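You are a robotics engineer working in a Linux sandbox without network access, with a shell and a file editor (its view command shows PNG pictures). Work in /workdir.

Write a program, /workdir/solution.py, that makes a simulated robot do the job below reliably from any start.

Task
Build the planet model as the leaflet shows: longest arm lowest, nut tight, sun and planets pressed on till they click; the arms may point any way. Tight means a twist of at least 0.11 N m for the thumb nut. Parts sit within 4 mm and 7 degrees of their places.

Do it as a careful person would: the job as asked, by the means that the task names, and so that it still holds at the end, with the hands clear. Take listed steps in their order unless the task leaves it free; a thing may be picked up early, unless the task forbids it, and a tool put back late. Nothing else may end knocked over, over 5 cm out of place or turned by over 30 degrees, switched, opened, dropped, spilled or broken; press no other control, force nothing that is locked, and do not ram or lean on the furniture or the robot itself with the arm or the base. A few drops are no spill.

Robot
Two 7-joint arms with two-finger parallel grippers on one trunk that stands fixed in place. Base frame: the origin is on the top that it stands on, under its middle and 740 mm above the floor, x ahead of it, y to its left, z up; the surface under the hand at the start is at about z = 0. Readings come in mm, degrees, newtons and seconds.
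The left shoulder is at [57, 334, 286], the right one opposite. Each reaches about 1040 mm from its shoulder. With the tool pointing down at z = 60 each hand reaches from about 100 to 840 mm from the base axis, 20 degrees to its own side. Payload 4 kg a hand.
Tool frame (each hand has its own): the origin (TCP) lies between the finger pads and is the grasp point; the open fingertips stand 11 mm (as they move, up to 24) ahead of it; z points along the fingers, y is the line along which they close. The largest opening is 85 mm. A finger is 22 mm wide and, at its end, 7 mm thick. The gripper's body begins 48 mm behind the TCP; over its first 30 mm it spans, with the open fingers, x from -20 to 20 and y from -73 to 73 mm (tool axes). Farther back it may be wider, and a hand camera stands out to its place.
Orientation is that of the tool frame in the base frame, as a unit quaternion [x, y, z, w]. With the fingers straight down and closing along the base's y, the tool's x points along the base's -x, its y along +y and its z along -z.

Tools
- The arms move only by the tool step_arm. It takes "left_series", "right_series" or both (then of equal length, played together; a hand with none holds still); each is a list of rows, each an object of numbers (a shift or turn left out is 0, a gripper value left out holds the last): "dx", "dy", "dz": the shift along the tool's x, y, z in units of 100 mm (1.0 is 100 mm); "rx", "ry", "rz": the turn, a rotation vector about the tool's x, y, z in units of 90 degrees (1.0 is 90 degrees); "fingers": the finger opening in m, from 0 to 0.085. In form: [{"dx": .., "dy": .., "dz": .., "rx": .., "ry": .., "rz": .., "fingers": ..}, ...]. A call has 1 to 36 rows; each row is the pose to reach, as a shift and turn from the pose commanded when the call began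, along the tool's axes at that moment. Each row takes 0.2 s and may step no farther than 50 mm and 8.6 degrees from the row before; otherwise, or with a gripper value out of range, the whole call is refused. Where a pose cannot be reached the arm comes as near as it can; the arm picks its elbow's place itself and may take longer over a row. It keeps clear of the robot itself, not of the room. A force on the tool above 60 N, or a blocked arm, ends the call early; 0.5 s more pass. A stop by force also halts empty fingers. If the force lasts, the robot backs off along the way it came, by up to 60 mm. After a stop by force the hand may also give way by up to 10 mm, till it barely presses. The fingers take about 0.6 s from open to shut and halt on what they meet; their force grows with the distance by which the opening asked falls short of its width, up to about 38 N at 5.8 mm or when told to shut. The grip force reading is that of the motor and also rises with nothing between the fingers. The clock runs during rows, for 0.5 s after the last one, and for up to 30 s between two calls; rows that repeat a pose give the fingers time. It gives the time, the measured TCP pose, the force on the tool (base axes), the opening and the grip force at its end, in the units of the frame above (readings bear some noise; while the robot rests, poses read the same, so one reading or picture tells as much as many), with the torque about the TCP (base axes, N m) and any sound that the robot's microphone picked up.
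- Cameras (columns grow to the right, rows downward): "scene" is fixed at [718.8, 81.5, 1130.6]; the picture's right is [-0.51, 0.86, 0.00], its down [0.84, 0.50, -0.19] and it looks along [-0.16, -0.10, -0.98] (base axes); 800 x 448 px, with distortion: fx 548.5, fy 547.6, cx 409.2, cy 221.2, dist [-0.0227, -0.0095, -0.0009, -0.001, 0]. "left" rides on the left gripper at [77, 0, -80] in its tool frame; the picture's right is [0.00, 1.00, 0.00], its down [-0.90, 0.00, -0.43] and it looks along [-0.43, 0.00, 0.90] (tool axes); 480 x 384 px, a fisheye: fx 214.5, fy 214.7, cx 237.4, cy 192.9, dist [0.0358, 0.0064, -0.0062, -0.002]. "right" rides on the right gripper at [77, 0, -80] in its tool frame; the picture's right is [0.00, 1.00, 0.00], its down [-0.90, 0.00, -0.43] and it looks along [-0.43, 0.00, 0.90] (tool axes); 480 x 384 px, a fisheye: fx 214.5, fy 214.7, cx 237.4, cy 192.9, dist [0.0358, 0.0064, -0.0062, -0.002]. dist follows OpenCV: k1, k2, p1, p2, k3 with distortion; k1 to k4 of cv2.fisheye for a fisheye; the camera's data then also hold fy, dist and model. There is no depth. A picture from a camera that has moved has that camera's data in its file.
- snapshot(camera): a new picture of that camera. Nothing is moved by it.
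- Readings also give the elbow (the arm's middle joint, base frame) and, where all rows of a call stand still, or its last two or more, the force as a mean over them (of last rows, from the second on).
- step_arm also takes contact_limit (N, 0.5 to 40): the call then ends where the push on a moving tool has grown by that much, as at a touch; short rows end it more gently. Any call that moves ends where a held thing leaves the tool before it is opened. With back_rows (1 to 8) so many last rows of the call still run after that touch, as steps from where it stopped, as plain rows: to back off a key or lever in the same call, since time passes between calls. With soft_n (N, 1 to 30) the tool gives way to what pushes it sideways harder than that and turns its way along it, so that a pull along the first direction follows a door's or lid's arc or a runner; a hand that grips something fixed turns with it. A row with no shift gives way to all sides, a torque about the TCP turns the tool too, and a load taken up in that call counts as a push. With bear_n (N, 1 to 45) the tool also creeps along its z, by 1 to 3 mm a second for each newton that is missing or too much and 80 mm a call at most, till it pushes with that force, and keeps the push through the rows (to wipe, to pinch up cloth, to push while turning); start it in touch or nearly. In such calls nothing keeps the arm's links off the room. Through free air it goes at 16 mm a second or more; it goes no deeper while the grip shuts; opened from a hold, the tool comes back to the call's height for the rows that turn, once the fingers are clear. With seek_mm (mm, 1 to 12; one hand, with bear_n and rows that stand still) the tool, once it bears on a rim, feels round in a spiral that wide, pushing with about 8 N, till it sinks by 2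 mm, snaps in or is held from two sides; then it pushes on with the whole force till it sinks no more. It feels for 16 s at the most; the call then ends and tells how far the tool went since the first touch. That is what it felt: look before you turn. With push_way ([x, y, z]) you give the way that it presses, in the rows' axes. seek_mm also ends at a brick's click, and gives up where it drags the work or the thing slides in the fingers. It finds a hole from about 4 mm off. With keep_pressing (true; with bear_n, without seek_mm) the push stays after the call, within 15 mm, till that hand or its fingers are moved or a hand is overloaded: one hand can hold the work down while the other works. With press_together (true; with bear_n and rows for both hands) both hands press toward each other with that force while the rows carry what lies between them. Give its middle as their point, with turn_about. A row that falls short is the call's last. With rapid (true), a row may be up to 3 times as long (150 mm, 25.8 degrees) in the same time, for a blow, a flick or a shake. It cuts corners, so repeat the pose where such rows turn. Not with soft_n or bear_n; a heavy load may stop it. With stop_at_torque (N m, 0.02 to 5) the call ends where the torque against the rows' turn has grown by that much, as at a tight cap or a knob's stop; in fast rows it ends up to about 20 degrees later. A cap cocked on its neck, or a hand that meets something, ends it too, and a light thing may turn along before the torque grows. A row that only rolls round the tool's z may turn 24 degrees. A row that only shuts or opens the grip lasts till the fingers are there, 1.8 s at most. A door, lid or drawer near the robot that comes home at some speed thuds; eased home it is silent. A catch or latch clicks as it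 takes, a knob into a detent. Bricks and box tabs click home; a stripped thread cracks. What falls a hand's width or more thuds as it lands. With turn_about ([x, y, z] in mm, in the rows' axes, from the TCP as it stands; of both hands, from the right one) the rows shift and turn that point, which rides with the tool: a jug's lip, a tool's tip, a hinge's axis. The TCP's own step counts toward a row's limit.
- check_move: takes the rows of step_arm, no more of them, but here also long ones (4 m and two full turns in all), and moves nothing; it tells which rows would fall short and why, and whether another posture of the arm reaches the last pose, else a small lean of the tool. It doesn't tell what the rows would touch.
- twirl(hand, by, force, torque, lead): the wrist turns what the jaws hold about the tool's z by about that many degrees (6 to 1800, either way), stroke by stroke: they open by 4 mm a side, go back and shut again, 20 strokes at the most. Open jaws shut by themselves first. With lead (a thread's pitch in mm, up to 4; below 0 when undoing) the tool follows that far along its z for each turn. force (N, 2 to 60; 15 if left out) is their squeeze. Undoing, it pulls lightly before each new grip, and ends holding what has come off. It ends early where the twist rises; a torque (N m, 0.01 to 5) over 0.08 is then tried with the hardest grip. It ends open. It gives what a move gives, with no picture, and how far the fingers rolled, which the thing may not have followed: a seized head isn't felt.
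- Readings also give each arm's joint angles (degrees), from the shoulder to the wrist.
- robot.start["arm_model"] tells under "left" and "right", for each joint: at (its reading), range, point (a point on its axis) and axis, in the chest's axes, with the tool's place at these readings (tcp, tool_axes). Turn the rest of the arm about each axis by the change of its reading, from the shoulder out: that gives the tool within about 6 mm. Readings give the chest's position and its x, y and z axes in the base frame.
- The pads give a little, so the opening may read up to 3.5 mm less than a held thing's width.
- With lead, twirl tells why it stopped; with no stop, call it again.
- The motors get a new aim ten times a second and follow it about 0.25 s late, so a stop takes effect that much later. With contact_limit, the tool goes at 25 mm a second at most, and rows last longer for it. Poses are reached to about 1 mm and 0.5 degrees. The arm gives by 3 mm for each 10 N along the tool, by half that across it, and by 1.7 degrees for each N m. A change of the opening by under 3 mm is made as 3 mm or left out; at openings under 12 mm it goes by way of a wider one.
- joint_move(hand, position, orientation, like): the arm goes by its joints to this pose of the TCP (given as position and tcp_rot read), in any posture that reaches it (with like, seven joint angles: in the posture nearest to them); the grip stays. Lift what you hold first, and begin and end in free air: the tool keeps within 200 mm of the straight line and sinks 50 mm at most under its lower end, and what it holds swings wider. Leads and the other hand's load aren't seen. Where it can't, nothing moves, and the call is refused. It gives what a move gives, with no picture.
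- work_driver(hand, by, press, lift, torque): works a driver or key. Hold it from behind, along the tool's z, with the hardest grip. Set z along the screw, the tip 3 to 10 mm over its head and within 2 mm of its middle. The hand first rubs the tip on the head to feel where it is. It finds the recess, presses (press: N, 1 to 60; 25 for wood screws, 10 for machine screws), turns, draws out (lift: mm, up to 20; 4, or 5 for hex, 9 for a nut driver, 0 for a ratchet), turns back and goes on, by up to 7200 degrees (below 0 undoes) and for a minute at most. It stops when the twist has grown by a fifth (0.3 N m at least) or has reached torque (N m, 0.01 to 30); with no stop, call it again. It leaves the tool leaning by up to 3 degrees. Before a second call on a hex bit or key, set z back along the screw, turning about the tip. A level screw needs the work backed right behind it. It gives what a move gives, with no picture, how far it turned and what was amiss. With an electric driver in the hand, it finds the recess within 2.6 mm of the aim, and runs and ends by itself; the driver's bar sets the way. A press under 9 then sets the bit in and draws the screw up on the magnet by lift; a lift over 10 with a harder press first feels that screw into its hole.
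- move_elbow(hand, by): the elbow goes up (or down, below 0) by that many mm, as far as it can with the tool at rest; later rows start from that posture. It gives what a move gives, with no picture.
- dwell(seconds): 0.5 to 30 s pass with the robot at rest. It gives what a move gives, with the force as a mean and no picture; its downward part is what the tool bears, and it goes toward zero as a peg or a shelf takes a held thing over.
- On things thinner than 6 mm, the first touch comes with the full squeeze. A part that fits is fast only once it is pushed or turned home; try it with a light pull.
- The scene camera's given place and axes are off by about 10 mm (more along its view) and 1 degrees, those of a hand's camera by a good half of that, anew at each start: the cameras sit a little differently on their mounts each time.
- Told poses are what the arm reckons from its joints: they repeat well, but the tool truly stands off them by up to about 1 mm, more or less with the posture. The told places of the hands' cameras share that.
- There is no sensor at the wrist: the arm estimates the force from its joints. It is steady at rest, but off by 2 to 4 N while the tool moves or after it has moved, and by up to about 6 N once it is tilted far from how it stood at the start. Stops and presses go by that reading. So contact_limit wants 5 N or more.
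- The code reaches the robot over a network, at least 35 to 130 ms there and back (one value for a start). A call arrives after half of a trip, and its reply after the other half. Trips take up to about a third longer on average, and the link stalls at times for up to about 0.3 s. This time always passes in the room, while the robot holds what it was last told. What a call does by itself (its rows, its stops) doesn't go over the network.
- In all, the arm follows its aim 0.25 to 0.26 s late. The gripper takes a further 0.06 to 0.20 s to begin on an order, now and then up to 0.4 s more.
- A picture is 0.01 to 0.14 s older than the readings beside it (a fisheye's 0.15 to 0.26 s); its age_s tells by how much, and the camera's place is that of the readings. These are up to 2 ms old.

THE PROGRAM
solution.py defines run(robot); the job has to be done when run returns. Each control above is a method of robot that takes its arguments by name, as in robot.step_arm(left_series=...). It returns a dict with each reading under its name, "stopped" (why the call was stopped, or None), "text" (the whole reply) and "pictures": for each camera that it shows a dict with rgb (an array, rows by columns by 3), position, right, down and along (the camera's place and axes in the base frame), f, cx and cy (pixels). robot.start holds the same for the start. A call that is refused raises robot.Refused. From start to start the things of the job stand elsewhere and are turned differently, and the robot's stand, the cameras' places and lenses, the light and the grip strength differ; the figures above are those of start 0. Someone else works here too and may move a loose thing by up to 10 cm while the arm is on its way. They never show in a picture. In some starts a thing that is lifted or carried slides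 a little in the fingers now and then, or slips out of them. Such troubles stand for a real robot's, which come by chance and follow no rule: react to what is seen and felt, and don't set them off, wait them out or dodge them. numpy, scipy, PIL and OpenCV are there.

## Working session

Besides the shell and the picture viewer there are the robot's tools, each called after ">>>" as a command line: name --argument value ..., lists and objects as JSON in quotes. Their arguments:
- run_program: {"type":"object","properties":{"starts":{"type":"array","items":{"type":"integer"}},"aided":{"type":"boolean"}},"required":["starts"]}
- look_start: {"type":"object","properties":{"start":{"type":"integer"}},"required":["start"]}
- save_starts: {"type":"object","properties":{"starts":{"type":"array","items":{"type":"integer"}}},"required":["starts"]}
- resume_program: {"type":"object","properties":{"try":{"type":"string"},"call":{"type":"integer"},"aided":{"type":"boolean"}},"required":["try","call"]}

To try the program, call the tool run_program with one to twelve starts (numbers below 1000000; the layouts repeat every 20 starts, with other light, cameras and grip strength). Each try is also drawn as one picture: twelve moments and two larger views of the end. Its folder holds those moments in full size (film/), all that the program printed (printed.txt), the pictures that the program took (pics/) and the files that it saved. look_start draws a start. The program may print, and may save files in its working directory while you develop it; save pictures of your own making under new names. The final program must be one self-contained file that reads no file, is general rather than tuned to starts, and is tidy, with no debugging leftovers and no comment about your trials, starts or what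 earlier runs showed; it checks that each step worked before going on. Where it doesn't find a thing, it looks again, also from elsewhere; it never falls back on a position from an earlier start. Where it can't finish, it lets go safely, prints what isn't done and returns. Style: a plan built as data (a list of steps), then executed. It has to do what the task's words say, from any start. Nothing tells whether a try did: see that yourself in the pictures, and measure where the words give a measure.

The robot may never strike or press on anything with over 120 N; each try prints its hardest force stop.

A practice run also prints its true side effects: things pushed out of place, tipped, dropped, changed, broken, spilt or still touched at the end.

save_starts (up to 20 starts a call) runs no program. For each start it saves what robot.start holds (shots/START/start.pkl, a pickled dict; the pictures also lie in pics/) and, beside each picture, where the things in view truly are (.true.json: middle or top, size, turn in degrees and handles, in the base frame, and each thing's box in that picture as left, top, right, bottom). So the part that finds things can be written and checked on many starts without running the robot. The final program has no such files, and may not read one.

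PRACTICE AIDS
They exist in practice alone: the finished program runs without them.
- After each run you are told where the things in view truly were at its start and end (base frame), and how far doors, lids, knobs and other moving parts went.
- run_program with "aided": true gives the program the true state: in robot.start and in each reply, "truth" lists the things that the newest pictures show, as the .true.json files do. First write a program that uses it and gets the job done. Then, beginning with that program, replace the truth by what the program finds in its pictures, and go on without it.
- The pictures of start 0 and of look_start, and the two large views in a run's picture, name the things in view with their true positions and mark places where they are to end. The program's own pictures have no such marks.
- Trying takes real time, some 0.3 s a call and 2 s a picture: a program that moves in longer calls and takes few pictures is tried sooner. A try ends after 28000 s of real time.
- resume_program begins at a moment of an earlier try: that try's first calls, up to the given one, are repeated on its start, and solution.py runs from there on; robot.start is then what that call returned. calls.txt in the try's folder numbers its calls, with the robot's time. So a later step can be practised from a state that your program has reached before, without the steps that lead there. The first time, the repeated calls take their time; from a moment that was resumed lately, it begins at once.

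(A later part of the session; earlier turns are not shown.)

```bash
cd /workdir/dev; head -c 29500 p9_build.py
```

```text
# ---------------------------------------------------------------- building the model

NUT_TORQUE = 0.3
PRESSES = (9, 13, 17, 21, 25, 29, 34, 39, 45)
PIN_SAG = 0.033  # mm that a pin gives way under the lightest press, for each mm from the post
TIPPING_MOMENT = 1400.0  # N mm about the dial's rim that the base bears unheld


class Builder(Handling):
    def mounted_arms(self):
        return [part for part in self.parts.values() if isinstance(part, Arm) and part.mounted]

    def measure_post(self, views):
        """Take the post's place from the dial's rings; if the base has been moved, find it anew."""
        if not views:
            raise Trouble("there is no room to look at the base")
        views = [view.without(np.concatenate([self.obstacles()] + [part.filling(view.tool @ part.grip) for part in self.held_by(view.hand)]))
                 for view in views]
        middle, quality = fit_dial(views, self.post)
        if quality < 0.4:
            rough = find_dial(views)
            middle, quality = fit_dial(views, self.post if rough is None else rough)
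        if quality < 0.4:
            raise Trouble("the dial's rings are not to be seen")
        shift, self.post = at_height(middle - self.post, 0), at_height(middle, 0)
        for part in self.parts.values():
            if part.mounted:
                part.pose = part.pose.shifted(shift)
        return norm(shift)

    def measure_arms(self):
        """Find which way each mounted arm points now."""
        views = [view for aside in (-60, 60) for view in self.look_at(self.post + UP * PIN_TOP, 220, aside=aside)]
        self.measure_post(views)
        for arm in self.mounted_arms():
            hub = at_height(self.post, arm.seat)
            bar = sum(arm.bar_scores(view.tones, hub + UP * 2.5) for view in views)
            angle = np.argmax(bar * (1.5 - np.abs(wrap(np.arange(360) - bearing(arm.pose.R[:, 0]))) / 180))
            self.point_arm(arm, angle)

    def riders(self, arm):
        """An arm, and its planet if that is on."""
        return [part for part in (arm, self.parts[arm.name.split()[0]]) if part.mounted]

    def overhang(self, arm):
        """Balls that fill a mounted arm beyond its hub, and its planet."""
        balls = np.concatenate([part.filling() for part in self.riders(arm)])
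        return balls[np.linalg.norm(balls[:, :2] - self.post[:2], axis=1) > HUB_RADIUS]

    def place_of(self, part, angle=0.0):
        """Where a part belongs on the model; an arm points at this angle."""
        if isinstance(part, Ball):
            return Pose(self.pin_of(part) + UP * part.rise)
        return Pose(at_height(self.post, part.seat), turn(UP * angle))

    def point_arm(self, arm, angle):
        for part in self.riders(arm):
            part.pose = self.place_of(part, angle)

    def swings(self, arm, grasp):
        """For each way round, the least turn (if any) that takes an arm out of a grasp's way, as the pushing finger's poses."""
        riders, now = self.riders(arm), bearing(arm.pose.R[:, 0])
        others, balls = self.obstacles(without=riders), self.overhang(arm)
        loose = np.concatenate([part.filling() for part in self.loose_parts() if part.pose])
        girth, height = (riders[-1].radius, riders[-1].pose.p[2] - 3) if len(riders) > 1 else (3.0, PIN_TOP - 11)

        def filling(angle):
            return np.column_stack([self.place_of(arm, angle).to_world(arm.pose.to_local(balls[:, :3])), balls[:, 3]])

        def finger(angle, sense, away, yaw):
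            frame = self.place_of(arm, angle)
            return Pose(at_height(frame.to_world([arm.reach, -sense * (girth + 7 + away), 0]), height + tip_reach(0)), tool_axes(angle + yaw))

        least = min(self.load_room(filling(now), loose) - 0.5, 1)
        for sense in (1, -1):
            angles = [now]
            while len(angles) < 40 and self.load_room(filling(angles[-1]), loose) > least:
                if len(angles) > 3 and self.leaves_room(filling(angles[-3]), grasp):
                    for hand, yaw in itertools.product(self.nearer_hands(arm.pose.to_world(arm.pin)), (0, 180)):
                        poses = [finger(now, sense, 9, yaw)] + [finger(angle, sense, 0, yaw) for angle in angles]
                        if (all(self.gripper_room(pose, 0, others) > 0 and self.arm_room(hand, pose) > 4 for pose in poses)
                                and self.can_stay(hand, poses[0].shifted(UP * 45), 0, 2)):
                            yield hand, poses, angles[-1]
                    break
                angles.append(angles[-1] + sense * 4)

    def leaves_room(self, balls, grasp):
        return min(self.gripper_room(backed(grasp.pose, by), grasp.width + OPENING, balls) for by in (8, 25, 45, 90)) > 2.5

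    def push_aside(self, arm, grasp):
        for hand, poses, angle in sorted(self.swings(arm, grasp), key=lambda swing: len(swing[1]))[:1]:
            self.travel(hand, poses[0].shifted(UP * 45), 0)
            if not hand.feel(poses[0], 7)["stopped"]:
                hand.play(poses[1:37], contact_limit=15)
                self.point_arm(arm, angle)
                hand.move(hand.pose.shifted(3 * unit(poses[-2].p - poses[-1].p)))
            hand.move(hand.pose.shifted(UP * 45))
            self.measure_arms()

    def make_room(self, part):
        """Push aside the mounted arms that keep the gripper from a part, the nearest ones first."""
        self.measure_arms()
        arms = sorted(self.mounted_arms(), key=lambda arm: np.linalg.norm(self.overhang(arm)[:, :2] - part.pose.p[:2], axis=1).min())
        for count in range(1, len(arms) + 1):
            grasp = self.choose_grasp(part, ignoring=[rider for arm in arms[:count] for rider in self.riders(arm)])
            if grasp:
                for arm in arms[:count]:
                    if not self.leaves_room(self.overhang(arm), grasp):
                        self.push_aside(arm, grasp)
                return

    def take_for(self, part, choose_goal):
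        """Take a part so that it can go to its place, turning it over on the mat if need be; returns its pose there."""
        for _ in range(6):
            try:
                if not part.holder:
                    self.pick(part)
            except NoRoom:
                self.make_room(part)
                self.pick(part)
            if isinstance(part, Ball):
                self.inspect_socket(part)
            else:
                part.fit_in_hand(part.holder.look())
            goal = choose_goal(part)
            if goal:
                return goal
            self.set_down(part)
        raise Trouble(f"{part.name} could not be turned the right way up")

    def best_goal(self, part, goals, above):
        """Of (merit, pose) for a held part, the best pose at which the hand has room too; or None."""
        hand, obstacles, best, chosen = part.holder, self.obstacles(), -np.inf, None
        obstacles = obstacles[(obstacles[:, 2] < POST_TOP - 12) | (not isinstance(part, Arm))]
        for merit, goal in sorted(goals, key=lambda entry: -entry[0]):
            pose = goal @ part.grip.inverse()
            if merit > best and angle_between(pose.R[:, 2], -UP) < MOST_LEAN:
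                poses = [pose.shifted(UP * height) for height in np.linspace(0, above, 4)]
                room = min(self.gripper_room(each, part.width + 10, obstacles) for each in poses)
                slack = min(self.arm_room(hand, each) for each in poses[::3]) if room > 0 else 0
                merit -= 3 * max(0, 6 - room) + max(0, 25 - slack) / 2
                if slack > 4 and merit > best:
                    best, chosen = merit, goal
        return chosen

    def upright_goals(self, part, middle, camera_to=None):
        """A round part at this place, turned every way; the camera may be wanted on one side."""
        flip = POINTING_DOWN if isinstance(part, Ring) and part.grip.R[2, 2] > 0 else np.eye(3)
        goals = [Pose(middle, turn(UP * yaw) @ flip) for yaw in range(0, 360, 10)]
        wanted = self.outward(part.holder, middle) if camera_to is None else camera_to
        return [(-abs(wrap(yaw_of(goal.R @ part.grip.R.T) - wanted)) / 12, goal) for goal in goals]

    def arm_goal(self, arm):
        """The arm on the post, pointing where it is least in the way of what is still to be done."""
        loose = np.concatenate([part.filling() for part in self.loose_parts() if part.pose] + [[[0, 0, 0, 0]]])
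        pins = np.array([other.pose.to_world(other.pin) for other in self.mounted_arms()] + [np.zeros(3)])
        obstacles, goals = self.obstacles(), []
        for angle in range(0, 360, 4):
            goal = self.place_of(arm, angle)
            balls, pin = arm.filling(goal), goal.to_world(arm.pin)
            bar = balls[np.linalg.norm(balls[:, :2] - self.post[:2], axis=1) > HUB_RADIUS + 12]
            clear = [(np.linalg.norm(bar[:, None, :2] - loose[:, :2], axis=-1) - loose[:, 3]).min(),
                     self.room.wall_distance(bar[:, :3]).min() - 15, np.linalg.norm(pins - pin, axis=1).min() - 10]
            if self.load_room(bar, obstacles) > 1 and min(clear) > 5:
                worse, better = sorted(self.reach_over(hand, pin) for hand in self.hands)
                goals.append((min(*clear, 65) + sum(np.minimum(clear, 90)) / 10 + 4 * min(better, 15) + 8 * (worse > 8), goal))
        return self.best_goal(arm, goals, POST_TOP + 10 - arm.seat)

    def ring_goal(self, ring):
        return self.best_goal(ring, self.upright_goals(ring, at_height(self.post, NUT_SEAT + THREAD_LENGTH)), 25)

    def thread_on(self, part, goal):
        """Lower a held part over the post to this pose."""
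        hand = part.holder

        def at(height):
            return Pose(at_height(self.post, height), goal.R) @ part.grip.inverse()

        over = POST_TOP + part.half_height
        self.travel(hand, at(over + 10))
        for _ in range(3):
            view, before = hand.look(), hand.pose @ part.grip
            self.check_hold(hand)
            part.fit_in_hand(view)
            if self.measure_post([view]) < 4 and norm((hand.pose @ part.grip).p - before.p) < 4:
                break
            self.travel(hand, at(over + 10))
        hand.settle(at(over + 2))
        hand.feel(at(goal.p[2] - 2.5), 7)
        if (hand.pose @ part.grip).p[2] > over - 3:
            hand.bear_down(6, seek_mm=4)
        for _ in range(3):
            height = (hand.pose @ part.grip).p[2]
            if goal.p[2] + 4 < height < over - 2:
                hand.feel(hand.pose.shifted(UP * (goal.p[2] - 2.5 - height)), 9)
        self.check_hold(hand)
        height = (hand.pose @ part.grip).p[2]
        hand.ease_off()
        if height > (goal.p[2] + 6 if isinstance(part, Arm) else over - 6):
            hand.move(hand.pose.shifted(UP * (over + 10 - height)))
            self.set_down(part)
            raise Trouble(f"{part.name} caught on the post, {height - goal.p[2]:.0f} mm above its place")

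    def confirm(self, part, hand=None):
        """See that a part is at its place on the model, first from where this hand stands."""
        for attempt in range(0 if hand else 1, 4):
            if attempt == 2:
                self.measure_arms()
            views = self.look_at(part.pose.p, 190, aside=(60, -40, -110)[attempt - 1]) if attempt else [hand.look()]
            above = [other.filling() for other in self.parts.values() if other.mounted and other.pose.p[2] > part.pose.p[2] + 5]
            if views and part.shows_at([view.without(np.concatenate(above + [np.zeros((1, 4))])) for view in views], part.pose):
                return
        part.last_seen, part.pose, part.mounted, part.clicked = part.pose.p, None, False, False
        raise Trouble(f"{part.name} is not to be seen at its place")

    def is_on(self, part):
        """Whether a part is on the model already; one that was lost right over its place may have dropped there."""
        if not part.pose and not part.holder and part.last_seen is not None and norm((part.last_seen - self.pin_of(part))[:2]) < 80:
            part.pose, part.mounted = self.place_of(part), True
        if part.mounted:
            with reported():
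                self.measure_arms()
                self.confirm(part)
        return part.mounted

    def stack(self, part):
        """Put an arm or a ring on the post. The collar slides down the last of the way; the nut rests on the thread."""
        if not self.is_on(part):
            goal = self.take_for(part, self.arm_goal if isinstance(part, Arm) else self.ring_goal)
            hand = part.holder
            self.thread_on(part, goal)
            part.mounted = True
            self.let_go(part, self.place_of(part, bearing(goal.R[:, 0])), 10)
            self.confirm(part, hand)

    def tighten(self, nut):
        hand = self.nearer_hands(self.post)[0]
        gap = 2 * nut.radius + OPENING
        pose = Pose(nut.pose.p + UP * (tip_reach(2 * nut.radius) - 2), tool_axes(self.outward(hand, self.post)))
        self.travel(hand, backed(pose, 40), gap)
        self.measure_post([hand.look()])
        pose = Pose(at_height(self.post, pose.p[2]), pose.R)
        hand.move(backed(pose, 20))
        hand.feel(pose, 7)
        hand.settle(pose)
        for _ in range(12):
            reply = hand.call("twirl", hand=hand.side, by=720, force=20, torque=NUT_TORQUE, lead=THREAD_PITCH)
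            tight = "rose to the torque" in (reply["stopped"] or "")
            if tight and reply["fingers rolled"] < 45 or reply["stopped"] and not tight:
                break
        self.lift(hand)
        if not tight:
            raise Trouble(f"the nut did not come tight: {reply['stopped']}")
        nut.pose = Pose(at_height(self.post, NUT_SEAT))
        self.measure_arms()

    def ball_goal(self, ball):
        """A ball goes on only if it was taken standing on its socket; so that socket's direction is known exactly."""
        top = self.pin_of(ball)
        inward = bearing(self.post - top) if ball.name != "sun" else None
        return ball.stood_upright and self.best_goal(ball, self.upright_goals(ball, top + UP * ball.rise, inward), 25)

    def measure_pin(self, ball, views):
        """The top of the pin under a held ball, or None where it is not seen near its last place."""
        arm, play = self.parts.get(f"{ball.name} arm"), 2.0
        if not arm:
            self.measure_post(views)
            return self.pin_of(ball)
        with contextlib.suppress(Trouble):
            self.measure_post(views)
            play = 0.15 + 0.008 * arm.pin[2]
        top, others = self.pin_of(ball), self.obstacles(without=[arm])
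        others = others[others[:, 2] > arm.seat + 12]
        views = [view.without(np.concatenate([others, ball.filling(view.tool @ ball.grip)])) for view in views]
        seen, quality = fit_pose(views, arm.pin_outline, Pose(top, arm.pose.R), (play, 3, 0.3, 0.5, 0.5, 1), (8, 5, 3, 1.5), arm.pose.R)
        return seen.p if quality > 0.4 and norm(seen.p - top) < 7 else None

    def aim_ball(self, ball, goal):
        """Hold a ball over its pin and measure both; returns the pin's top."""
        hand = ball.holder
        over = (goal @ ball.grip.inverse()).shifted(UP * (ball.pin_depth + 16))
        beside = [over.shifted(at_height(over.R @ [-40, side * 55, 0], height)) for height in (0, 20, 40) for side in (1, -1)]
        views = []
        for pose in [pose for pose in beside if self.can_stay(hand, pose)]:
            if len(views) < 2 and self.way_to(hand, pose):
                self.travel(hand, pose)
                views.append(hand.look())
        self.travel(hand, over)
        views.append(hand.look())
        self.check_hold(hand)
        ball.fit_in_hand(views[-1])
        top = self.measure_pin(ball, views)
        if top is None:
            self.measure_arms()
            raise Trouble(f"the pin for {ball.name} is not where it was")
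        return top

    def press_till_click(self, ball, hand, least, most):
        """Press harder and harder, as long as the hand sinks no more than the bending of the model explains."""
        start = hand.pose.p[2]
        for force in sorted(set(np.clip(PRESSES, least, most).tolist())):
            if "snap" not in hand.sounds and hand.pose.p[2] > start - 4 - 0.5 * force:
                hand.bear_down(force, soft_n=3)
        hand.ease_off()
        ball.clicked = "snap" in hand.sounds

    def bearable(self, ball):
        """The push on a ball's pin that does not yet tip the base."""
        return TIPPING_MOMENT / max(norm((self.pin_of(ball) - self.post)[:2]) - DIAL_RADIUS, 1.0)

    def seat(self, ball):
        """Set a ball's socket on its pin, feeling for it if need be, and press as hard as the grip and the base allow."""
        goal = self.take_for(ball, self.ball_goal)
        hand, sag = ball.holder, PIN_SAG * norm((goal.p - self.post)[:2])
        seated = Pose(self.aim_ball(ball, goal) + UP * ball.rise, goal.R)
        home = seated @ ball.grip.inverse()

        def entered(deepest):
            shift = hand.pose.p - home.p
            return -deepest < shift[2] + sag < ball.pin_depth / 2 and norm(shift[:2]) < 5

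        hand.settle(home.shifted(UP * (ball.pin_depth + 2)), 0.35)
        hand.sounds, ball.stood_upright = "", False
        if hand.feel(home.shifted(-UP * (7 + sag)), 6, 1.5)["stopped"]:
            for way in ({"soft_n": 3}, {"seek_mm": 3}):
                if "snap" not in hand.sounds and not (entered(99) and "seek_mm" in way):
                    hand.bear_down(PRESSES[0], **way)
        if entered(6):
            self.press_till_click(ball, hand, PRESSES[1], min(self.bearable(ball), 39 if ball.name == "sun" else 25))
        hand.ease_off()
        self.check_hold(hand)
        if "snap" not in hand.sounds:
            on_pin = entered(6)
            hand.feel(Pose(at_height(hand.pose.p, home.p[2] + 1), home.R), 20, 1.5)
            if not on_pin:
                hand.move(hand.pose.shifted(UP * (ball.pin_depth + 16)))
                self.set_down(ball)
                self.measure_arms()
                raise Trouble(f"{ball.name} did not find its pin")
        ball.mounted, ball.clicked = True, "snap" in hand.sounds
        self.let_go(ball, Pose(at_height((hand.pose @ ball.grip).p, seated.p[2])), 10)
        self.confirm(ball, hand)

    def pressing_pose(self, hand, ball):
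        """Where the shut fingers touch the top of a mounted ball, or None."""
        top, others = ball.pose.p + UP * (ball.body + tip_reach(0)), self.obstacles(without=[ball])
        poses = (Pose(top, tool_axes(self.outward(hand, top) + yaw)) for yaw in (0, 45, -45, 90, -90, 135, -135))
        return next((pose for pose in poses if self.gripper_room(pose.shifted(-UP * 6), 0, others) > 0
                     and min(self.arm_room(hand, pose.shifted(UP * by)) for by in (-8, 45)) > 4), None)

    def choose_hold(self, ball):
        """A hand and a pose that hold the post while the other hand has room to press a ball."""
        obstacles, away = self.obstacles(), bearing(self.post - ball.pose.p)
        beside = obstacles[np.linalg.norm(obstacles[:, :2] - self.post[:2], axis=1) > 1]
        for swing, lean, hand in itertools.product((0, 30, -30, 60, -60, 90, -90), (-20, 20, -30, 30), self.nearer_hands(self.post - ball.pose.p)):
            axes = tool_axes(away + swing + 180 * (lean > 0), lean)
            pose = backed(Pose(at_height(self.post, NUT_SEAT + 8.5 + 11 * abs(axes[2, 0])), axes), tip_reach(8))
            if self.gripper_room(pose, 8, beside) > 0 and all(self.can_stay(hand, backed(pose, by), 8 + OPENING, 0) for by in (0, 20, 45)):
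                with self.parked_at(hand, pose):
                    if self.pressing_pose(self.other(hand), ball):
                        return hand, pose
        raise Trouble("there is no room to hold the base")

    @contextlib.contextmanager
    def holding_post(self, hand, pose):
        planned = self.post
        self.measure_post(self.look_at(self.post + UP * PIN_TOP, 200, [hand], yaw_of(pose.R)))
        pose = pose.shifted(self.post - planned)
        self.travel(hand, backed(pose, 20), 8 + OPENING)
        hand.feel(pose, 7)
        hand.settle(pose)
        try:
            hand.fingers(0)
            with self.parked_at(hand, hand.pose):
                yield
        finally:
            hand.fingers(8 + OPENING)
            hand.move(backed(pose, 45))

    def push(self, ball, hand):
        touching = self.pressing_pose(hand, ball)
        if not touching:
            raise Trouble(f"there is no room to press {ball.name}")
        self.travel(hand, touching.shifted(UP * 20), 0)
        hand.settle(touching.shifted(UP * 4))
        hand.sounds = ""
        if hand.feel(touching.shifted(-UP * 12), 6, 1.5)["stopped"]:
            self.press_till_click(ball, hand, 13, 45)
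        self.lift(hand)

    def press_home(self, ball):
        """Push a ball that sits loosely on its pin with the shut fingers; far out, the other hand holds the model."""
        if self.bearable(ball) > max(PRESSES):
            self.push(ball, min(self.hands, key=lambda hand: (not self.pressing_pose(hand, ball), norm(hand.pose.p - ball.pose.p))))
        else:
            holder, pose = self.choose_hold(ball)
            with self.holding_post(holder, pose):
                self.push(ball, self.other(holder))
                self.park(self.other(holder))

    def press_on(self, ball):
        if not self.is_on(ball):
            self.seat(ball)
        if not ball.clicked:
            self.press_home(ball)
            self.confirm(ball)
        if not ball.clicked:
            raise Trouble(f"{ball.name} did not click")

    def recover(self):
        """After trouble: notice what has been lost, and take the hands up out of the way."""
        for hand in self.hands:
            with reported():
                hand.call("dwell", seconds=1.0)
                hand.ease_off()
                self.check_hold(hand)
            with reported():
                if self.room and hand.pose.p[2] < CARRY_HEIGHT - 20:
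                    self.lift(hand, min(CARRY_HEIGHT - hand.pose.p[2], 110))
                hand.straighten()

    def clear_hands(self):
        """Put down whatever is still held, and take both hands away from the model."""
        for hand in self.parked:
            with reported():
                for part in self.held_by(hand):
                    self.set_down(part)
        for hand in self.parked:
            with reported():
                self.park(hand)


@contextlib.contextmanager
def reported():
    try:
        yield
    except Trouble as trouble:
        print(f"  {trouble}")


# ---------------------------------------------------------------- the plan

PLANETS = ("Mercury", "Venus", "Earth", "Mars", "Jupiter", "Saturn", "Uranus", "Neptune")
PLAN = ([("find the base and the parts", Builder.take_stock, ())]
        + [(f"put the {name} arm on the post", Builder.stack, (f"{name} arm",)) for name in reversed(PLANETS)]
        + [("put the collar on the post", Builder.stack, ("collar",)),
           ("put the nut on the post", Builder.stack, ("nut",)),
           ("tighten the nut", Builder.tighten, ("nut",))]
        + [(f"press {name} on", Builder.press_on, (name,)) for name in PLANETS]
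        + [("press the sun on", Builder.press_on, ("sun",))])
TRIES = 8


def carry_out(builder, action, names):
    for attempt in range(TRIES):
        with reported():
            action(builder, *(builder.parts[name] for name in names))
            return True
        builder.recover()
        if attempt % 2:
            builder.clear_hands()
    return False


def run(robot):
    builder, steps = Builder(robot), list(PLAN)
    while steps and carry_out(builder, *steps[0][1:]):
        print("done:", steps.pop(0)[0])
    builder.clear_hands()
    for words, _, _ in steps:
        print("NOT done:", words)
```

```bash
cd /workdir/dev; tail -c +29501 p9_build.py; cat devhelp.py off.py build.sh
```

```text
import pickle, time, os, sys, traceback, json
np.set_printoptions(suppress=True,linewidth=250,precision=2)
def say(r):
    return [l[:100] for l in r['text'].split('\n') if not l.startswith(('left_','right_','chest','t:','truth')) and 'joints allow' not in l]
def st(H,r=None):
    return f"p={H.pose.p} F={H.read('ft_force')} gap={H.gap} {say(r) if r else ''}"
CAP=3300
LOG=open('log.txt','w',buffering=1);DEV={'n':0,'t':0,'tag':'','calls':0,'keys':set(),'truth':{}}
def log(*a): print(f"{DEV['t']:.0f}",*a,file=LOG)
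_call=Hand.call
def call(self,control,**k):
    DEV['calls']+=1
    if DEV['t']-DEV.get('t0',0)>CAP: raise TimeoutError('cap')
    r=_call(self,control,**k);DEV['t']=r.get('t',DEV['t']);DEV['reply']=r
    if set(r)-DEV['keys']: log('    keys',{k:str(r[k])[:60] for k in set(r)-DEV['keys'] if DEV['calls']>1});DEV['keys']|=set(r)
    for t in r.get('truth') or []:
        n=t['name']
        if 'arm' in n: n={236:'Neptune',212:'Uranus',181:'Saturn',147:'Jupiter',123:'Mars',104:'Earth',85:'Venus',67:'Mercury'}.get(round(t['size'][0]),'?')+' arm'
        elif 'ball' in n: n=n.split()[1].capitalize()
        elif 'collar' in n: n='collar'
        DEV['truth'][n]=t
    if control not in('snapshot','dwell'):
        log('      #%d'%DEV['calls'],self.side[0],control[:5],{a[:7]:(len(b) if isinstance(b,list) else b) for a,b in k.items() if a!='hand'},st(self,r),self.read('joint angles').round().astype(int),'dr%.0f'%self.elbow_drift(),DEV.get('b') and DEV['b'].room and 'wall%.0f'%DEV['b'].room.wall_distance(self.read('elbow')))
    if ('bear_n' in k or k.get('contact_limit')==6) and r.get('truth') and DEV.get('part'):
        T=DEV['truth'];n=DEV['part']
        log('       truth',*[(m[-8:],T[m]['centre'],T[m]['tilt'],T[m]['yaw']) for m in ('planet model base',n,n+' arm') if m in T])
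    return r
Hand.call=call
_init=View.__init__
def init(self,hand,picture):
    _init(self,hand,picture);self.n=DEV['n'];DEV['n']+=1
    pic=dict(picture);pic.update(rgb=cv2.imencode('.png',np.asarray(picture['rgb']))[1],side=hand.side,tcp=hand.pose.p,quat=hand.read('tcp_rot'),gap=hand.gap,truth=DEV.get('reply',{}).get('truth'),mount=hand.mount_error,mat=hand.mat_tone,tag=DEV['tag'])
    b=DEV.get('b')
    if b: pic['parts']={n:(p.pose and (p.pose.p,p.pose.R),p.holder and p.holder.side,p.grip and (p.grip.p,p.grip.R),p.mounted) for n,p in b.parts.items()};pic['post']=b.post
    pickle.dump(pic,open(f'v{self.n:03d}.pkl','wb'));log('     view',self.n)
View.__init__=init
def brief(x):
    if isinstance(x,Pose): return f"<{x.p.round(1)} tilt{angle_between(x.R[:,2],UP):.0f}@{bearing(x.R[:,2]):.0f} x@{bearing(x.R[:,0]):.0f}>"
    if isinstance(x,Part): return x.name
    if isinstance(x,Hand): return x.side
    if isinstance(x,View): return 'v%d'%x.n
    if isinstance(x,(list,tuple)): return '['+' '.join(map(brief,x[:5]))+']'
    if isinstance(x,(float,np.floating)): return '%.2f'%x
    if callable(x): return ''
    return str(x)
def tru(p):
    t=DEV['truth'].get(p.name)
    if not t: return ''
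    c=np.array(t['centre'])
    if isinstance(p,Arm): c=c-(t['size'][0]/2-25)*heading(t['yaw'])-UP*(t['size'][2]/2-4.5)
    return f"true{c.round(1)} tilt{t['tilt']} yaw{t['yaw']}"
def traced(cls,name,after=None,tag=False):
    f=getattr(cls,name)
    def g(self,*a,**k):
        t0=time.process_time()
        if tag: DEV['tag']=name+' '+' '.join(brief(x) for x in a[:1]);log(' >',DEV['tag'])
        r=f(self,*a,**k)
        log('  =',name,brief(self) if isinstance(self,Part) else '',*[brief(x) for x in a[:2] if not isinstance(x,(Plan,np.ndarray))],'->',brief(r),after(self,*a) if after else '',f'({time.process_time()-t0:.1f}s)')
        return r
    setattr(cls,name,g)
traced(Handling,'locate',lambda s,p:brief(p.pose)+tru(p),True)
traced(Handling,'choose_grasp');traced(Handling,'search_for',None,True)
traced(Handling,'pick',lambda s,p:brief(p.grip)+str(p.width),True)
traced(Handling,'inspect_socket',lambda s,p:brief(p.grip),True);traced(Handling,'set_down',lambda s,p:brief(p.pose),True)
traced(Part,'fit_in_hand',lambda s,v:brief(s.grip));traced(Ball,'find_socket')
traced(Builder,'measure_post',lambda s,v:brief(s.post));traced(Builder,'measure_arms',lambda s:[round(bearing(a.pose.R[:,0])) for a in s.mounted_arms()],True)
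traced(Builder,'best_goal');traced(Builder,'thread_on',None,True);traced(Builder,'confirm',lambda s,p,*h:tru(p),True);traced(Builder,'press_home',None,True);traced(Builder,'choose_hold');traced(Builder,'measure_pin');traced(Builder,'make_room',None,True);traced(Builder,'is_on')
traced(Builder,'aim_ball',None,True)
for cls in (Part,Ring,Arm): traced(cls,'shows_at')
_fit_pose=fit_pose
def fit_pose(*a,**k):
    r=_fit_pose(*a,**k)
    if sys._getframe(1).f_code.co_name in('shows_at','measure_pin'): log('      quality %.2f'%r[1],brief(r[0]))
    return r
_search=Part.search
def search(self,plan):
    notes=[];f=self.fit
    def fit(v,p):
        r=f(v,p);notes.append('%.2f'%r[1]);return r
    c=self.candidates
    def cand(plan):
        r=c(plan);notes.append('scores '+' '.join('%.2f'%x[0] for x in r[:3])+' q');return r
    self.fit,self.candidates=fit,cand
    try: r=_search(self,plan)
    finally: del self.fit,self.candidates
    log('   search',self.name,*notes,brief(r));return r
Part.search=search
def save_state(b,name):
    robot=b.robot;b.robot=None
    for h in b.hands: h.robot=None
    class P(pickle.Pickler):
        def persistent_id(s,o): return o.__name__ if isinstance(o,type) and globals().get(o.__name__) is o and o.__module__==__name__ else None
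    with open(name,'wb') as f: P(f).dump(b)
    b.robot=robot
    for h in b.hands: h.robot=robot
def load_state(robot,name):
    class U(pickle.Unpickler):
        def persistent_load(s,n): return globals()[n]
    b=U(open(name,'rb')).load();b.robot=robot;fresh=model_parts()
    for h in b.hands: h.robot=robot;h.aim=getattr(h,'aim',h.pose);h.sounds=''
    for n,p in b.parts.items():
        p.clicked=getattr(p,'clicked',p.mounted)
        for k,v in vars(fresh[n]).items():
            if k not in('pose','last_seen','holder','grip','width','taken','stood_upright','mounted','clicked','not_at','poor_grips'): setattr(p,k,v)
    if not hasattr(b,'parked'):
        b.parked={}
        for h in b.hands: h.links.limits[4:6]=(-120,120),(6,117);h.links.hand_length=309.5
        b.choose_parking()
    return b
_carry=carry_out
def carry_out(b,action,names):
    DEV['b']=b;DEV['part']=names and names[0];k=[i for i,s in enumerate(PLAN) if s[1].__name__==action.__name__ and s[2]==names][0]-1
    save_state(b,f'state{k}.pkl');log('STEP',k,PLAN[k+1][0],'after call',DEV['calls']+DEV.get('c0',0))
    return _carry(b,action,names)
_print=print
def print(*a,**k):
    if 'file' not in k: log('PRINT',*a);a=(f"{DEV['t']:.0f}",)+a
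    if 'file' in k or a[1]!='done:': _print(*a,**k)
_run=run
def run(robot):
    try:
        if robot.start.get('t',0)>5: resume(robot)
        else: _run(robot)
    except TimeoutError: print('CAPPED')
    except BaseException:
        log(traceback.format_exc());raise
    print('end',DEV['calls'],'calls',DEV['n'],'views')
def resume(robot):
    DEV['t0']=robot.start['t']
    d,k,last=json.load(open('/workdir/dev/resume.json'));b=load_state(robot,f'/workdir/runs/{d}/state{k}.pkl')
    for words,action,names in PLAN[k+1:last+2]:
        if not carry_out(b,action,names): print('not done',words);break
# offline harness
import pickle,json,glob,sys,os,time
import numpy as np;sys.path.insert(0,"/workdir/dev")
for f in sorted(glob.glob('/workdir/dev/p[0-9]*_*.py')): exec(compile(open(f).read(),f,'exec'))
from mont import mont
MAT=np.array([4.55,-0.07,0.02])
class FH:
    def __init__(s,side): s.side=side;s.mount_error=np.zeros(6);s.mat_tone=MAT;s.tool_from_camera=None
def mkview(h,pic,p,q,gap):
    h.pose=Pose(p,Rotation.from_quat(q).as_matrix());h.gap=gap;return View(h,pic)
def startviews(s):
    S=pickle.load(open(f'/workdir/shots/{s}/start.pkl','rb'))
    return [mkview(FH(x),S['pictures'][x],S[x+'_position'],S[x+'_tcp_rot'],85) for x in('left','right')],json.load(open(f'/workdir/shots/{s}/pics/000_scene.true.json'))['things']
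def untone(t):
    t=np.nan_to_num(t+MAT,nan=0);g=t[...,0]-(t[...,1]+t[...,2])/3
    return np.clip(np.exp(np.stack([g+t[...,2],g,g+t[...,1]],-1))-6,0,255).astype(np.uint8)
def roompic(room,views,step=2.5):
    grid=plan_grid(room.bench,(-500,-750),(350,750),step,4);im=untone(plan_picture(views,grid)).copy()
    px=lambda P:tuple(((room.bench.to_local(P)[[1,0]]+[750,500])/step).round().astype(int).tolist())
    B=room.bench.to_world
    cv2.rectangle(im,px(B(-room.board)),px(B(room.board)),(0,255,0));cv2.rectangle(im,px(B([*room.table[0],0])),px(B([*room.table[1],0])),(255,0,0))
    cv2.line(im,px(room.leaflet.to_world([0,-215,0])),px(room.leaflet.to_world([0,215,0])),(0,0,255))
    return im,px
def load(f):
    p=pickle.load(open(f,'rb'))
    if isinstance(p,dict) and 'rgb' in p and np.ndim(p['rgb'])<3: p['rgb']=cv2.imdecode(p['rgb'],1)
    return p
def state(d,k):
    class U(pickle.Unpickler):
        def persistent_load(s,n): return globals()[n]
    return U(open(glob.glob(f'/workdir/runs/{d}/state{k}.pkl')[0],'rb')).load()
def V(d,n):
    f=glob.glob(f'/workdir/runs/{d}/v{n:03d}.pkl')[0];v=oneview(f);v.n=n;p=load(f);v.post=p.get('post');v.parts=model_parts()
    for k,(pose,holder,grip,mounted) in p.get('parts',{}).items():
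        q=v.parts[k];q.pose=pose and Pose(*pose);q.holder=holder;q.grip=grip and Pose(*grip);q.mounted=mounted
    return v
view=V
def runviews(d,tags=None,final=True):
    d=glob.glob(f'/workdir/runs/{d}')[0];H={x:FH(x) for x in('left','right')};V=[]
    for f in sorted(glob.glob(d+'/v*.pkl')):
        p=load(f);h=H[p['side']];h.mount_error=p['mount'];h.mat_tone=p['mat']
        if tags and not any(p['tag'].startswith(t) for t in tags): continue
        v=mkview(h,p,p['tcp'],p['quat'],p['gap']);v.tag=p['tag'];v.truth=p['truth'];v.n=int(f[-7:-4]);v.gap=p['gap'];V.append(v)
    return V,H
def oneview(f,mount=None,side='left'):
    p=load(f);h=FH(p.get('side',side));h.mount_error=np.array(p['mount'] if mount is None else mount);h.mat_tone=p.get('mat',MAT)
    v=mkview(h,p,p['tcp'],p['quat'],p['gap']);v.tag=p.get('tag');v.truth=p['truth'];v.gap=p['gap'];return v
def zoom(v,c,w,size=480,pts=(),gain=1.0):
    c=v.project(np.array(c,float)) if len(c)==3 else np.array(c,float);k=size/w
    M=np.array([[k,0,size/2-k*c[0]],[0,k,size/2-k*c[1]]]);im=cv2.warpAffine(np.clip(v.whole[...,::-1]*gain,0,255).astype(np.uint8),M,(size,size),flags=cv2.INTER_CUBIC)
    for j,P in enumerate(pts):
        for u in v.project(np.asarray(P,float).reshape(-1,3)): cv2.circle(im,tuple(((u-c)*k+size/2).round().astype(int).tolist()),1,[(0,255,0),(0,0,255),(255,0,255),(255,255,0)][j%4],-1)
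    return im
XR=np.array([2.54,-5.43,-13.13,0.25,0.28,-0.1]);XL=np.array([-1.46,4.22,9.54,0.73,-0.41,-0.86])
def rundir(s): return os.path.basename(sorted(glob.glob(f'/workdir/runs/02[012]_start{s}'))[0])
def truths(V):
    T={}
    for v in V:
        for t in v.truth or []:
            n=t['name']
            if 'arm' in n: n='arm%d'%round(t['size'][0]) if 'size' in t else n
            T[n]=t
    return T
np.set_printoptions(suppress=True,linewidth=200)
def layout(s):
    C=load('/workdir/dev/cals.pkl');V,H=runviews(rundir(s))
    for x in H: H[x].mount_error=C[s,x][0]
    post=(C[s,'left'][1]+C[s,'right'][1])/2;f=f'/tmp/room{s}.pkl'
    room=Room.__new__(Room);vars(room).update(load(f)[0])
    return V,room,post,truths(V)
ARMLEN={236:'Neptune',212:'Uranus',181:'Saturn',147:'Jupiter',123:'Mars',104:'Earth',85:'Venus',67:'Mercury'}
def truepos(T):
    out={}
    for k,t in T.items():
        c=np.array(t['centre'])
        if k.startswith('arm'):
            L=int(k[3:]);p=c-(L/2-25)*heading(t['yaw']);p[2]=c[2]-t['size'][2]/2;out[ARMLEN[L]+' arm']=(p,t['yaw'],t['tilt'])
        elif 'ball' in k: out[k.split()[1].capitalize()]=(c,t['yaw'],t['tilt'])
        elif 'collar' in k: out['collar']=(c,t['yaw'],t['tilt'])
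        else: out[k]=(c,t['yaw'],t['tilt'])
    return out

def dialballs(post):
    g=[(x,y,DIAL_TOP-6,8) for x in range(-80,81,8) for y in range(-80,81,8) if x*x+y*y<80**2]+[(0,0,z,5) for z in range(28,141,4)]
    return np.array(g,float)+[*post,0]

def at_view(d,k,n):
    """builder of step k with the part states of view n"""
    b=state(d,k);p=load(glob.glob(f'/workdir/runs/{d}/v{n:03d}.pkl')[0]);H={h.side:h for h in b.hands}
    for name,(pose,holder,grip,mounted) in p['parts'].items():
        q=b.parts[name];q.pose=pose and Pose(*pose);q.holder=H.get(holder);q.grip=grip and Pose(*grip);q.mounted=mounted
    h=H[p['side']];h.readings[h.side+'_position']=p['tcp'];h.readings[h.side+'_tcp_rot']=p['quat'];h.readings[h.side+'_finger_gap']=p['gap'];h.aim=h.pose;b.post=p['post']
    return b
def why(b,hand,pose):
    q=hand.links.solve(pose)
    if q is None: return 'noIK'
    L=hand.links.middle_line(q)
    return 'q%s slack%.0f wall%.0f low%.0f other%.0f'%(q.round(),hand.links.slack(q)-3,b.room.wall_distance(L[:-4]).min()-75,L[:-4,2].min()-90,np.linalg.norm(L[:,None]-b.resting[b.other(hand)][1],axis=-1).min()-180)
#!/bin/bash
cd /workdir; cat $(ls dev/p[0-9]*_*.py | sort -V) dev/devhelp.py dev/$1 > solution.py; python3 -m py_compile solution.py
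```

```bash
cd /workdir/dev; cat sub.py; cat /tmp/cal.py; cat dry.py | head -150; ls /workdir/runs | tail -30; df -h /workdir | tail -1
```

```text
def sub(f,*pairs):
    f='/workdir/dev/'+f;s=open(f).read()
    for a,b in pairs:
        assert s.count(a)==1,(f,a,s.count(a))
        s=s.replace(a,b)
    open(f,'w').write(s)
def between(f,a,b,new):
    f='/workdir/dev/'+f;s=open(f).read();assert s.count(a)==1,(f,a,s.count(a));i=s.index(a);j=s.index(b,i+1) if b else len(s)
    open(f,'w').write(s[:i]+new+s[j:])
exec(open('/workdir/dev/off.py').read())
import re
def calviews(name,side):
    h=FH(side);out=[]
    for f in sorted(glob.glob(f'/workdir/runs/{name}/v*.pkl'))[4:34]:
        p=load(f)
        if p['side']==side and not p['tag'] and not np.any(p['mount']): h.mat_tone=p['mat'];out.append(mkview(h,p,p['tcp'],p['quat'],p['gap']))
    return h,out
def zerr(name):
    e={'left':[],'right':[]}
    for l in open(f'/workdir/runs/{name}/log.txt'):
        m=re.search(r'= locate (\w+( arm)?) -> \[v(\d+).*<\[(.*?)\] tilt(\d+).*true\[(.*?)\] tilt(\d+)',l)
        if m and int(m[7])==0:
            side=pickle.load(open(f'/workdir/runs/{name}/v{int(m[3]):03d}.pkl','rb'))['side']
            e[side].append(np.array(m[4].split(),float)-np.array(m[6].split(),float))
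    return {k:np.median(v,0).round(1) if v else None for k,v in e.items()}
if __name__=='__main__':
  ls=least_squares
  for s in (104,106,107,110,112,113,115,117,118,119,102):
    name=f'033_start{s}';Z=zerr(name)
    for side in('left','right'):
        h,VV=calviews(name,side);R=[]
        def least_squares(*a,**k):
            r=ls(*a,**k);R.append(r);return r
        fit_mount(h,VV)
        print(s,side[0],len(VV),'nopad',R[0].x[:6].round(1),'pad',R[2].x[:6].round(1),'padres',(R[2].fun[-10:-6]*.25).round(1),'dialz %.1f'%(R[2].fun[2:-10:3].mean()*.8),'loc',Z[side])
# dry run of the planner with a kinematic fake robot: python3 dry.py seeds... (seed%20 = layout; seed>=20 adds random moves and tilts)
exec(open('/workdir/dev/off.py').read())
import inspect,io
ST=pickle.load(open('/workdir/dev/states.pkl','rb'));VERB=os.environ.get('V')
W={}
def note(*a):
    W['notes'].append(f"[{W['step']}] "+' '.join(map(str,a)))
    if VERB: _p('%.0f'%W['r'].t,*a)
_p=print
def print(*a): note(*a)
def dbg(*a):
    if VERB: _p('%.0f'%W['r'].t,'   ',*a)
def caller(*names):
    f=sys._getframe(1)
    while f:
        if f.f_code.co_name in names: return f
        f=f.f_back
FAC=np.array([0,39,55,121,153])
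def settle(part,pose,up=False):
    ax=pose.R[:,2];t=angle_between(ax,UP);fl=float(W['b'].room.floor_height(pose.p,4*up))
    if isinstance(part,Arm): return Pose(at_height(pose.p,fl+4.55),turn(UP*bearing(pose.R[:,0])))
    if isinstance(part,RingedBall): n=0 if t<25 else 35 if t<90 else 145
    elif isinstance(part,Ball): n=FAC[np.abs(FAC-t).argmin()]
    else: n=0 if t<50 else 180 if t>130 else 90
    h=part.radius if isinstance(part,Ring) and n==90 else part.half_height
    return Pose(at_height(pose.p,fl+h),turn(unit(np.cross(UP,ax)+1e-9)*(n-t))@pose.R)
class Fake:
    class Refused(Exception): pass
    def __init__(s,n):
        s.start=pickle.load(open(f'/workdir/shots/{n}/start.pkl','rb'));s.t=0;s.q={};s.gap={};s.L={};s.held={};s.cmd={}
        for x in('left','right'): s.q[x]=np.array(s.start[x+'_joint angles'],float);s.gap[x]=85;s.L[x]=Linkage(s.start,x);s.cmd[x]=s.L[x].forward(s.q[x])[0]
    def reply(s,**k):
        r=dict(stopped=None,t=s.t)
        for x in s.q:
            P=s.cmd[x];r.update({x+'_position':P.p,x+'_tcp_rot':Rotation.from_matrix(P.R).as_quat(),x+'_finger_gap':s.gap[x],x+'_ft_force':np.zeros(3),x+'_joint angles':s.q[x],x+'_elbow':s.L[x].forward(s.q[x])[1][3]})
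        r.update(k);return r
    def track(s,x,pose):
        q=s.q[x].copy();L=s.L[x]
        for _ in range(8):
            now,pts,ax=L.forward(q);miss=np.r_[pose.p-now.p,np.radians(rotvec_of(pose.R@now.R.T))*300]
            if norm(miss)<0.5: break
            J=np.hstack([np.cross(ax,now.p-pts),ax*300]).T
            q=np.clip(q+np.degrees(J.T@np.linalg.solve(J@J.T+30*np.eye(6),miss)),[-175,-126,-175,2,-175,-117,-175],[175,126,175,145,175,117,175])
        s.q[x]=q;s.cmd[x]=pose;b=W['b'];M=W['min']
        def low(k,v):
            if v<M.get(k,(1e9,))[0]: M[k]=(round(v),W['step']+(str(pose.p.round())+str(q.round())+x[0] if k in os.environ.get('K','') else ''))
        low('j6',q[5]);low('miss',-norm(miss));low('wall',b.room.wall_distance(L.middle_line(q)[:-5]).min())
        if not caller('inspect_socket'): low('arms',np.linalg.norm(s.L['left'].middle_line(s.q['left'])[:,None]-s.L['right'].middle_line(s.q['right']),axis=-1).min())
    def step_arm(s,left_series=None,right_series=None,**o):
        x='left' if left_series else 'right';rows=left_series or right_series;P0=prev=s.cmd[x];s.t+=0.6+0.2*len(rows);out={}
        assert len(rows)<=36
        for r in rows:
            P=P0@Pose(np.array([r['dx'],r['dy'],r['dz']])*100,turn(np.array([r['rx'],r['ry'],r['rz']])*90))
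            if norm(P.p-prev.p)>50 or turned(P.R,prev.R)>8.6: raise s.Refused('row too long')
            s.track(x,P);prev=P
        b=W['b'];T=W['T']
        if 'contact_limit' in o:
            f=caller('thread_on','seat','push','pick','set_down','holding_post');up={'thread_on':2.5,'seat':8 if o['contact_limit']==6 else 0,'push':12}.get(f and f.f_code.co_name)
            if up: s.track(x,s.cmd[x].shifted(UP*up));out['stopped']='touch'
        if 'bear_n' in o:
            ball=caller('press_till_click','seat').f_locals['ball']
            if o['bear_n']>=W['need'].setdefault(ball.name,W['rng'].uniform(10,26)): out['heard']='snap'
        if 'fingers' in rows[-1]:
            g=rows[-1]['fingers']*1000;s.gap[x]=g
            if g==0 and caller('pick'):
                v=caller('pick').f_locals;part=v['part'];s.gap[x]=v['width'];s.held[x]=part,s.cmd[x].inverse()@T[part.name];W['picks'][part.name]=W['picks'].get(part.name,0)+1
                dbg('pick',part.name,x,'cost %.0f'%v['grasp'].cost,'at',T[part.name].p.round(),'tilt %.0f lean %.0f w%.0f'%(angle_between(T[part.name].R[:,2],UP),angle_between(s.cmd[x].R[:,2],-UP),v['width']))
            elif x in s.held:
                part,grip=s.held.pop(x);P=s.cmd[x]@grip;T[part.name]=settle(part,P) if caller('set_down') else P
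        return s.reply(**out)
    def dwell(s,seconds): s.t+=seconds;return s.reply()
    def move_elbow(s,hand,by):
        q=s.L[hand].solve(s.cmd[hand]);s.t+=1.5
        if q is not None: s.q[hand]=q
        return s.reply()
    def joint_move(s,hand,position,orientation,like): s.q[hand]=np.array(like);s.cmd[hand]=Pose(position,Rotation.from_quat(orientation).as_matrix());s.t+=4;return s.reply()
    def twirl(s,hand,**k): s.t+=200;s.gap[hand]=36;return s.reply(**{'stopped':'rose to the torque','fingers rolled':10})
class FV:
    def __init__(s,h): s.hand=h;s.tool=h.pose;s.eye=s.tool.to_world([77,0,-80])
    def without(s,b): return s
def look(h): h.robot.t+=0.8;return FV(h)
Hand.look=look
def truth(part):
    for x,(p,g) in W['r'].held.items():
        if p is part: return W['r'].cmd[x]@g
    return W['T'][part.name]
def seen(part):
    P=W['T'][part.name];return Pose(P.p) if type(part) is Ball else P
def review(s,views,part,middle,reach=170):
    if not views: note('no views of',part.name)
    part.pose=seen(part) if views else None
Handling.review=review;Handling.is_gone=lambda *a:False
Part.fit_once=Ring.fit_once=lambda s,v,p,r:(p,1)
def fih(s,v):
    if isinstance(s,Arm):
        r=W['r'];x=s.holder.side;g=s.holder.pose.inverse()@truth(s);R=turn([0,W['rng'].uniform(-4,2),0]);c=np.array([0,0,20.]);s.grip=Pose(c+R@(g.p-c),R@g.R)
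Part.fit_in_hand=fih
def fs(s,views,middle):
    P=truth(s);d=-P.R[:,2]
    return d if any(angle_between(d,v.eye-P.p)<68 for v in views) else None
Ball.find_socket=fs;Ball.middle_from_below=lambda s,v,g:g
def fit_pose(views,outline,pose,*a): return pose,1
Builder.measure_post=lambda s,v:0
def ma(s):
    if not [v for a in(-60,60) for v in s.look_at(s.post+UP*PIN_TOP,220,aside=a)]: note('no view of arms')
Builder.measure_arms=ma;Builder.confirm=lambda *a:None
def one(seed):
    n=seed%20;S=ST[n];r=Fake(n);b=Builder(r);rng=np.random.default_rng(seed);room=Room.__new__(Room);vars(room).update(S['room'])
    room.bench,room.leaflet=Pose(*room.bench),Pose(*room.leaflet);b.room,b.post,b.pegs=room,S['post'],S['pegs']
    W.update(r=r,b=b,rng=rng,notes=[],min={},step='start',need={},picks={},T={});T=W['T'];t0=time.time()
    for k,p in b.parts.items(): p.pose=S['parts'][k] and Pose(*S['parts'][k])
    def move(p,far):
        for _ in range(300):
            base=p.pose or Pose(b.post+UP*15);c=settle(p,base.shifted(rng.uniform(0.3,1)*far*heading(rng.uniform(0,360))))
            B=p.filling(c);ob=b.obstacles(without=[p])
            if (np.abs(room.bench.to_local(B[:,:3])[:,:2])<room.board[:2]-5).all() and b.load_room(B+[0,0,15,0],ob+[0,0,15,0])>8 and (np.linalg.norm(B[:,:2]-b.post[:2],axis=1)-B[:,3]).min()>97: p.pose=c;return
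    for k,p in b.parts.items():
        if p.pose and p.pose.p[0]<0: p.pose=None
        if not p.pose: move(p,300)
        if k in S['truth'] and S['truth'][k][2]<3 or angle_between(p.pose.R[:,2],UP)<5: p.pose=settle(p,p.pose,p.pose.p[2]-p.half_height>4)
        b.ground(p)
        if seed>=20 and rng.random()<0.3: move(p,100)
    for k,p in b.parts.items():
        T[k]=p.pose
        if type(p) is Ball:
            t=S['truth'][k][2] if k in S['truth'] else 153 if n in{'Venus':(2,10,14,18),'Mercury':(1,3,9,14,18),'sun':(13,18,19)}.get(k,()) else 0
            if seed>=20 and rng.random()<0.15: t=rng.choice(FAC)
            T[k]=Pose(p.pose.p,turn(t*heading(rng.uniform(0,360))))
    for h in b.hands: h.swing_to(Pose(at_height(h.pose.p,350),tool_axes(b.outward(h,h.pose.p))))
    b.choose_parking()
    def stock(b):
        for h in b.hands:
            c=len(b.calibrate(h));v=len(b.survey(h))
            if c<6 or v<4: note(h.side,'cal',c,'survey',v)
    ok=True
    for words,action,names in [('stock',stock,())]+PLAN[1:]:
        W['step']=names[0] if names else 'stock';dbg(words)
        if not carry_out(b,action,names): ok=False;break
    W['step']='end';b.clear_hands()
    _p(seed,'OK' if ok else 'FAIL','t%.0f cpu%.0f'%(r.t,time.time()-t0),{k:v for k,v in W['picks'].items() if v>1},' '.join(f'{k}={v[0]}({v[1]})' for k,v in W['min'].items()),flush=True)
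    for x in list(dict.fromkeys(W['notes']))[:5]: _p('      ',x)
fit_mount=lambda h,v:W['b'].post;balance_colours=lambda *a:None
if __name__=='__main__':
    for a in sys.argv[1:]: one(int(a))
031_start3
031_start4
031_start5
031_start6
031_start7
031_start8
032_start0
032_start1
032_start13
032_start14
032_start16
032_start18
032_start19
032_start2
032_start3
032_start5
032_start8
032_start9
033_start102
033_start104
033_start106
033_start107
033_start110
033_start111
033_start112
033_start113
033_start115
033_start117
033_start118
033_start119
/dev/vda        252G  6.3G   75G   8% /
```

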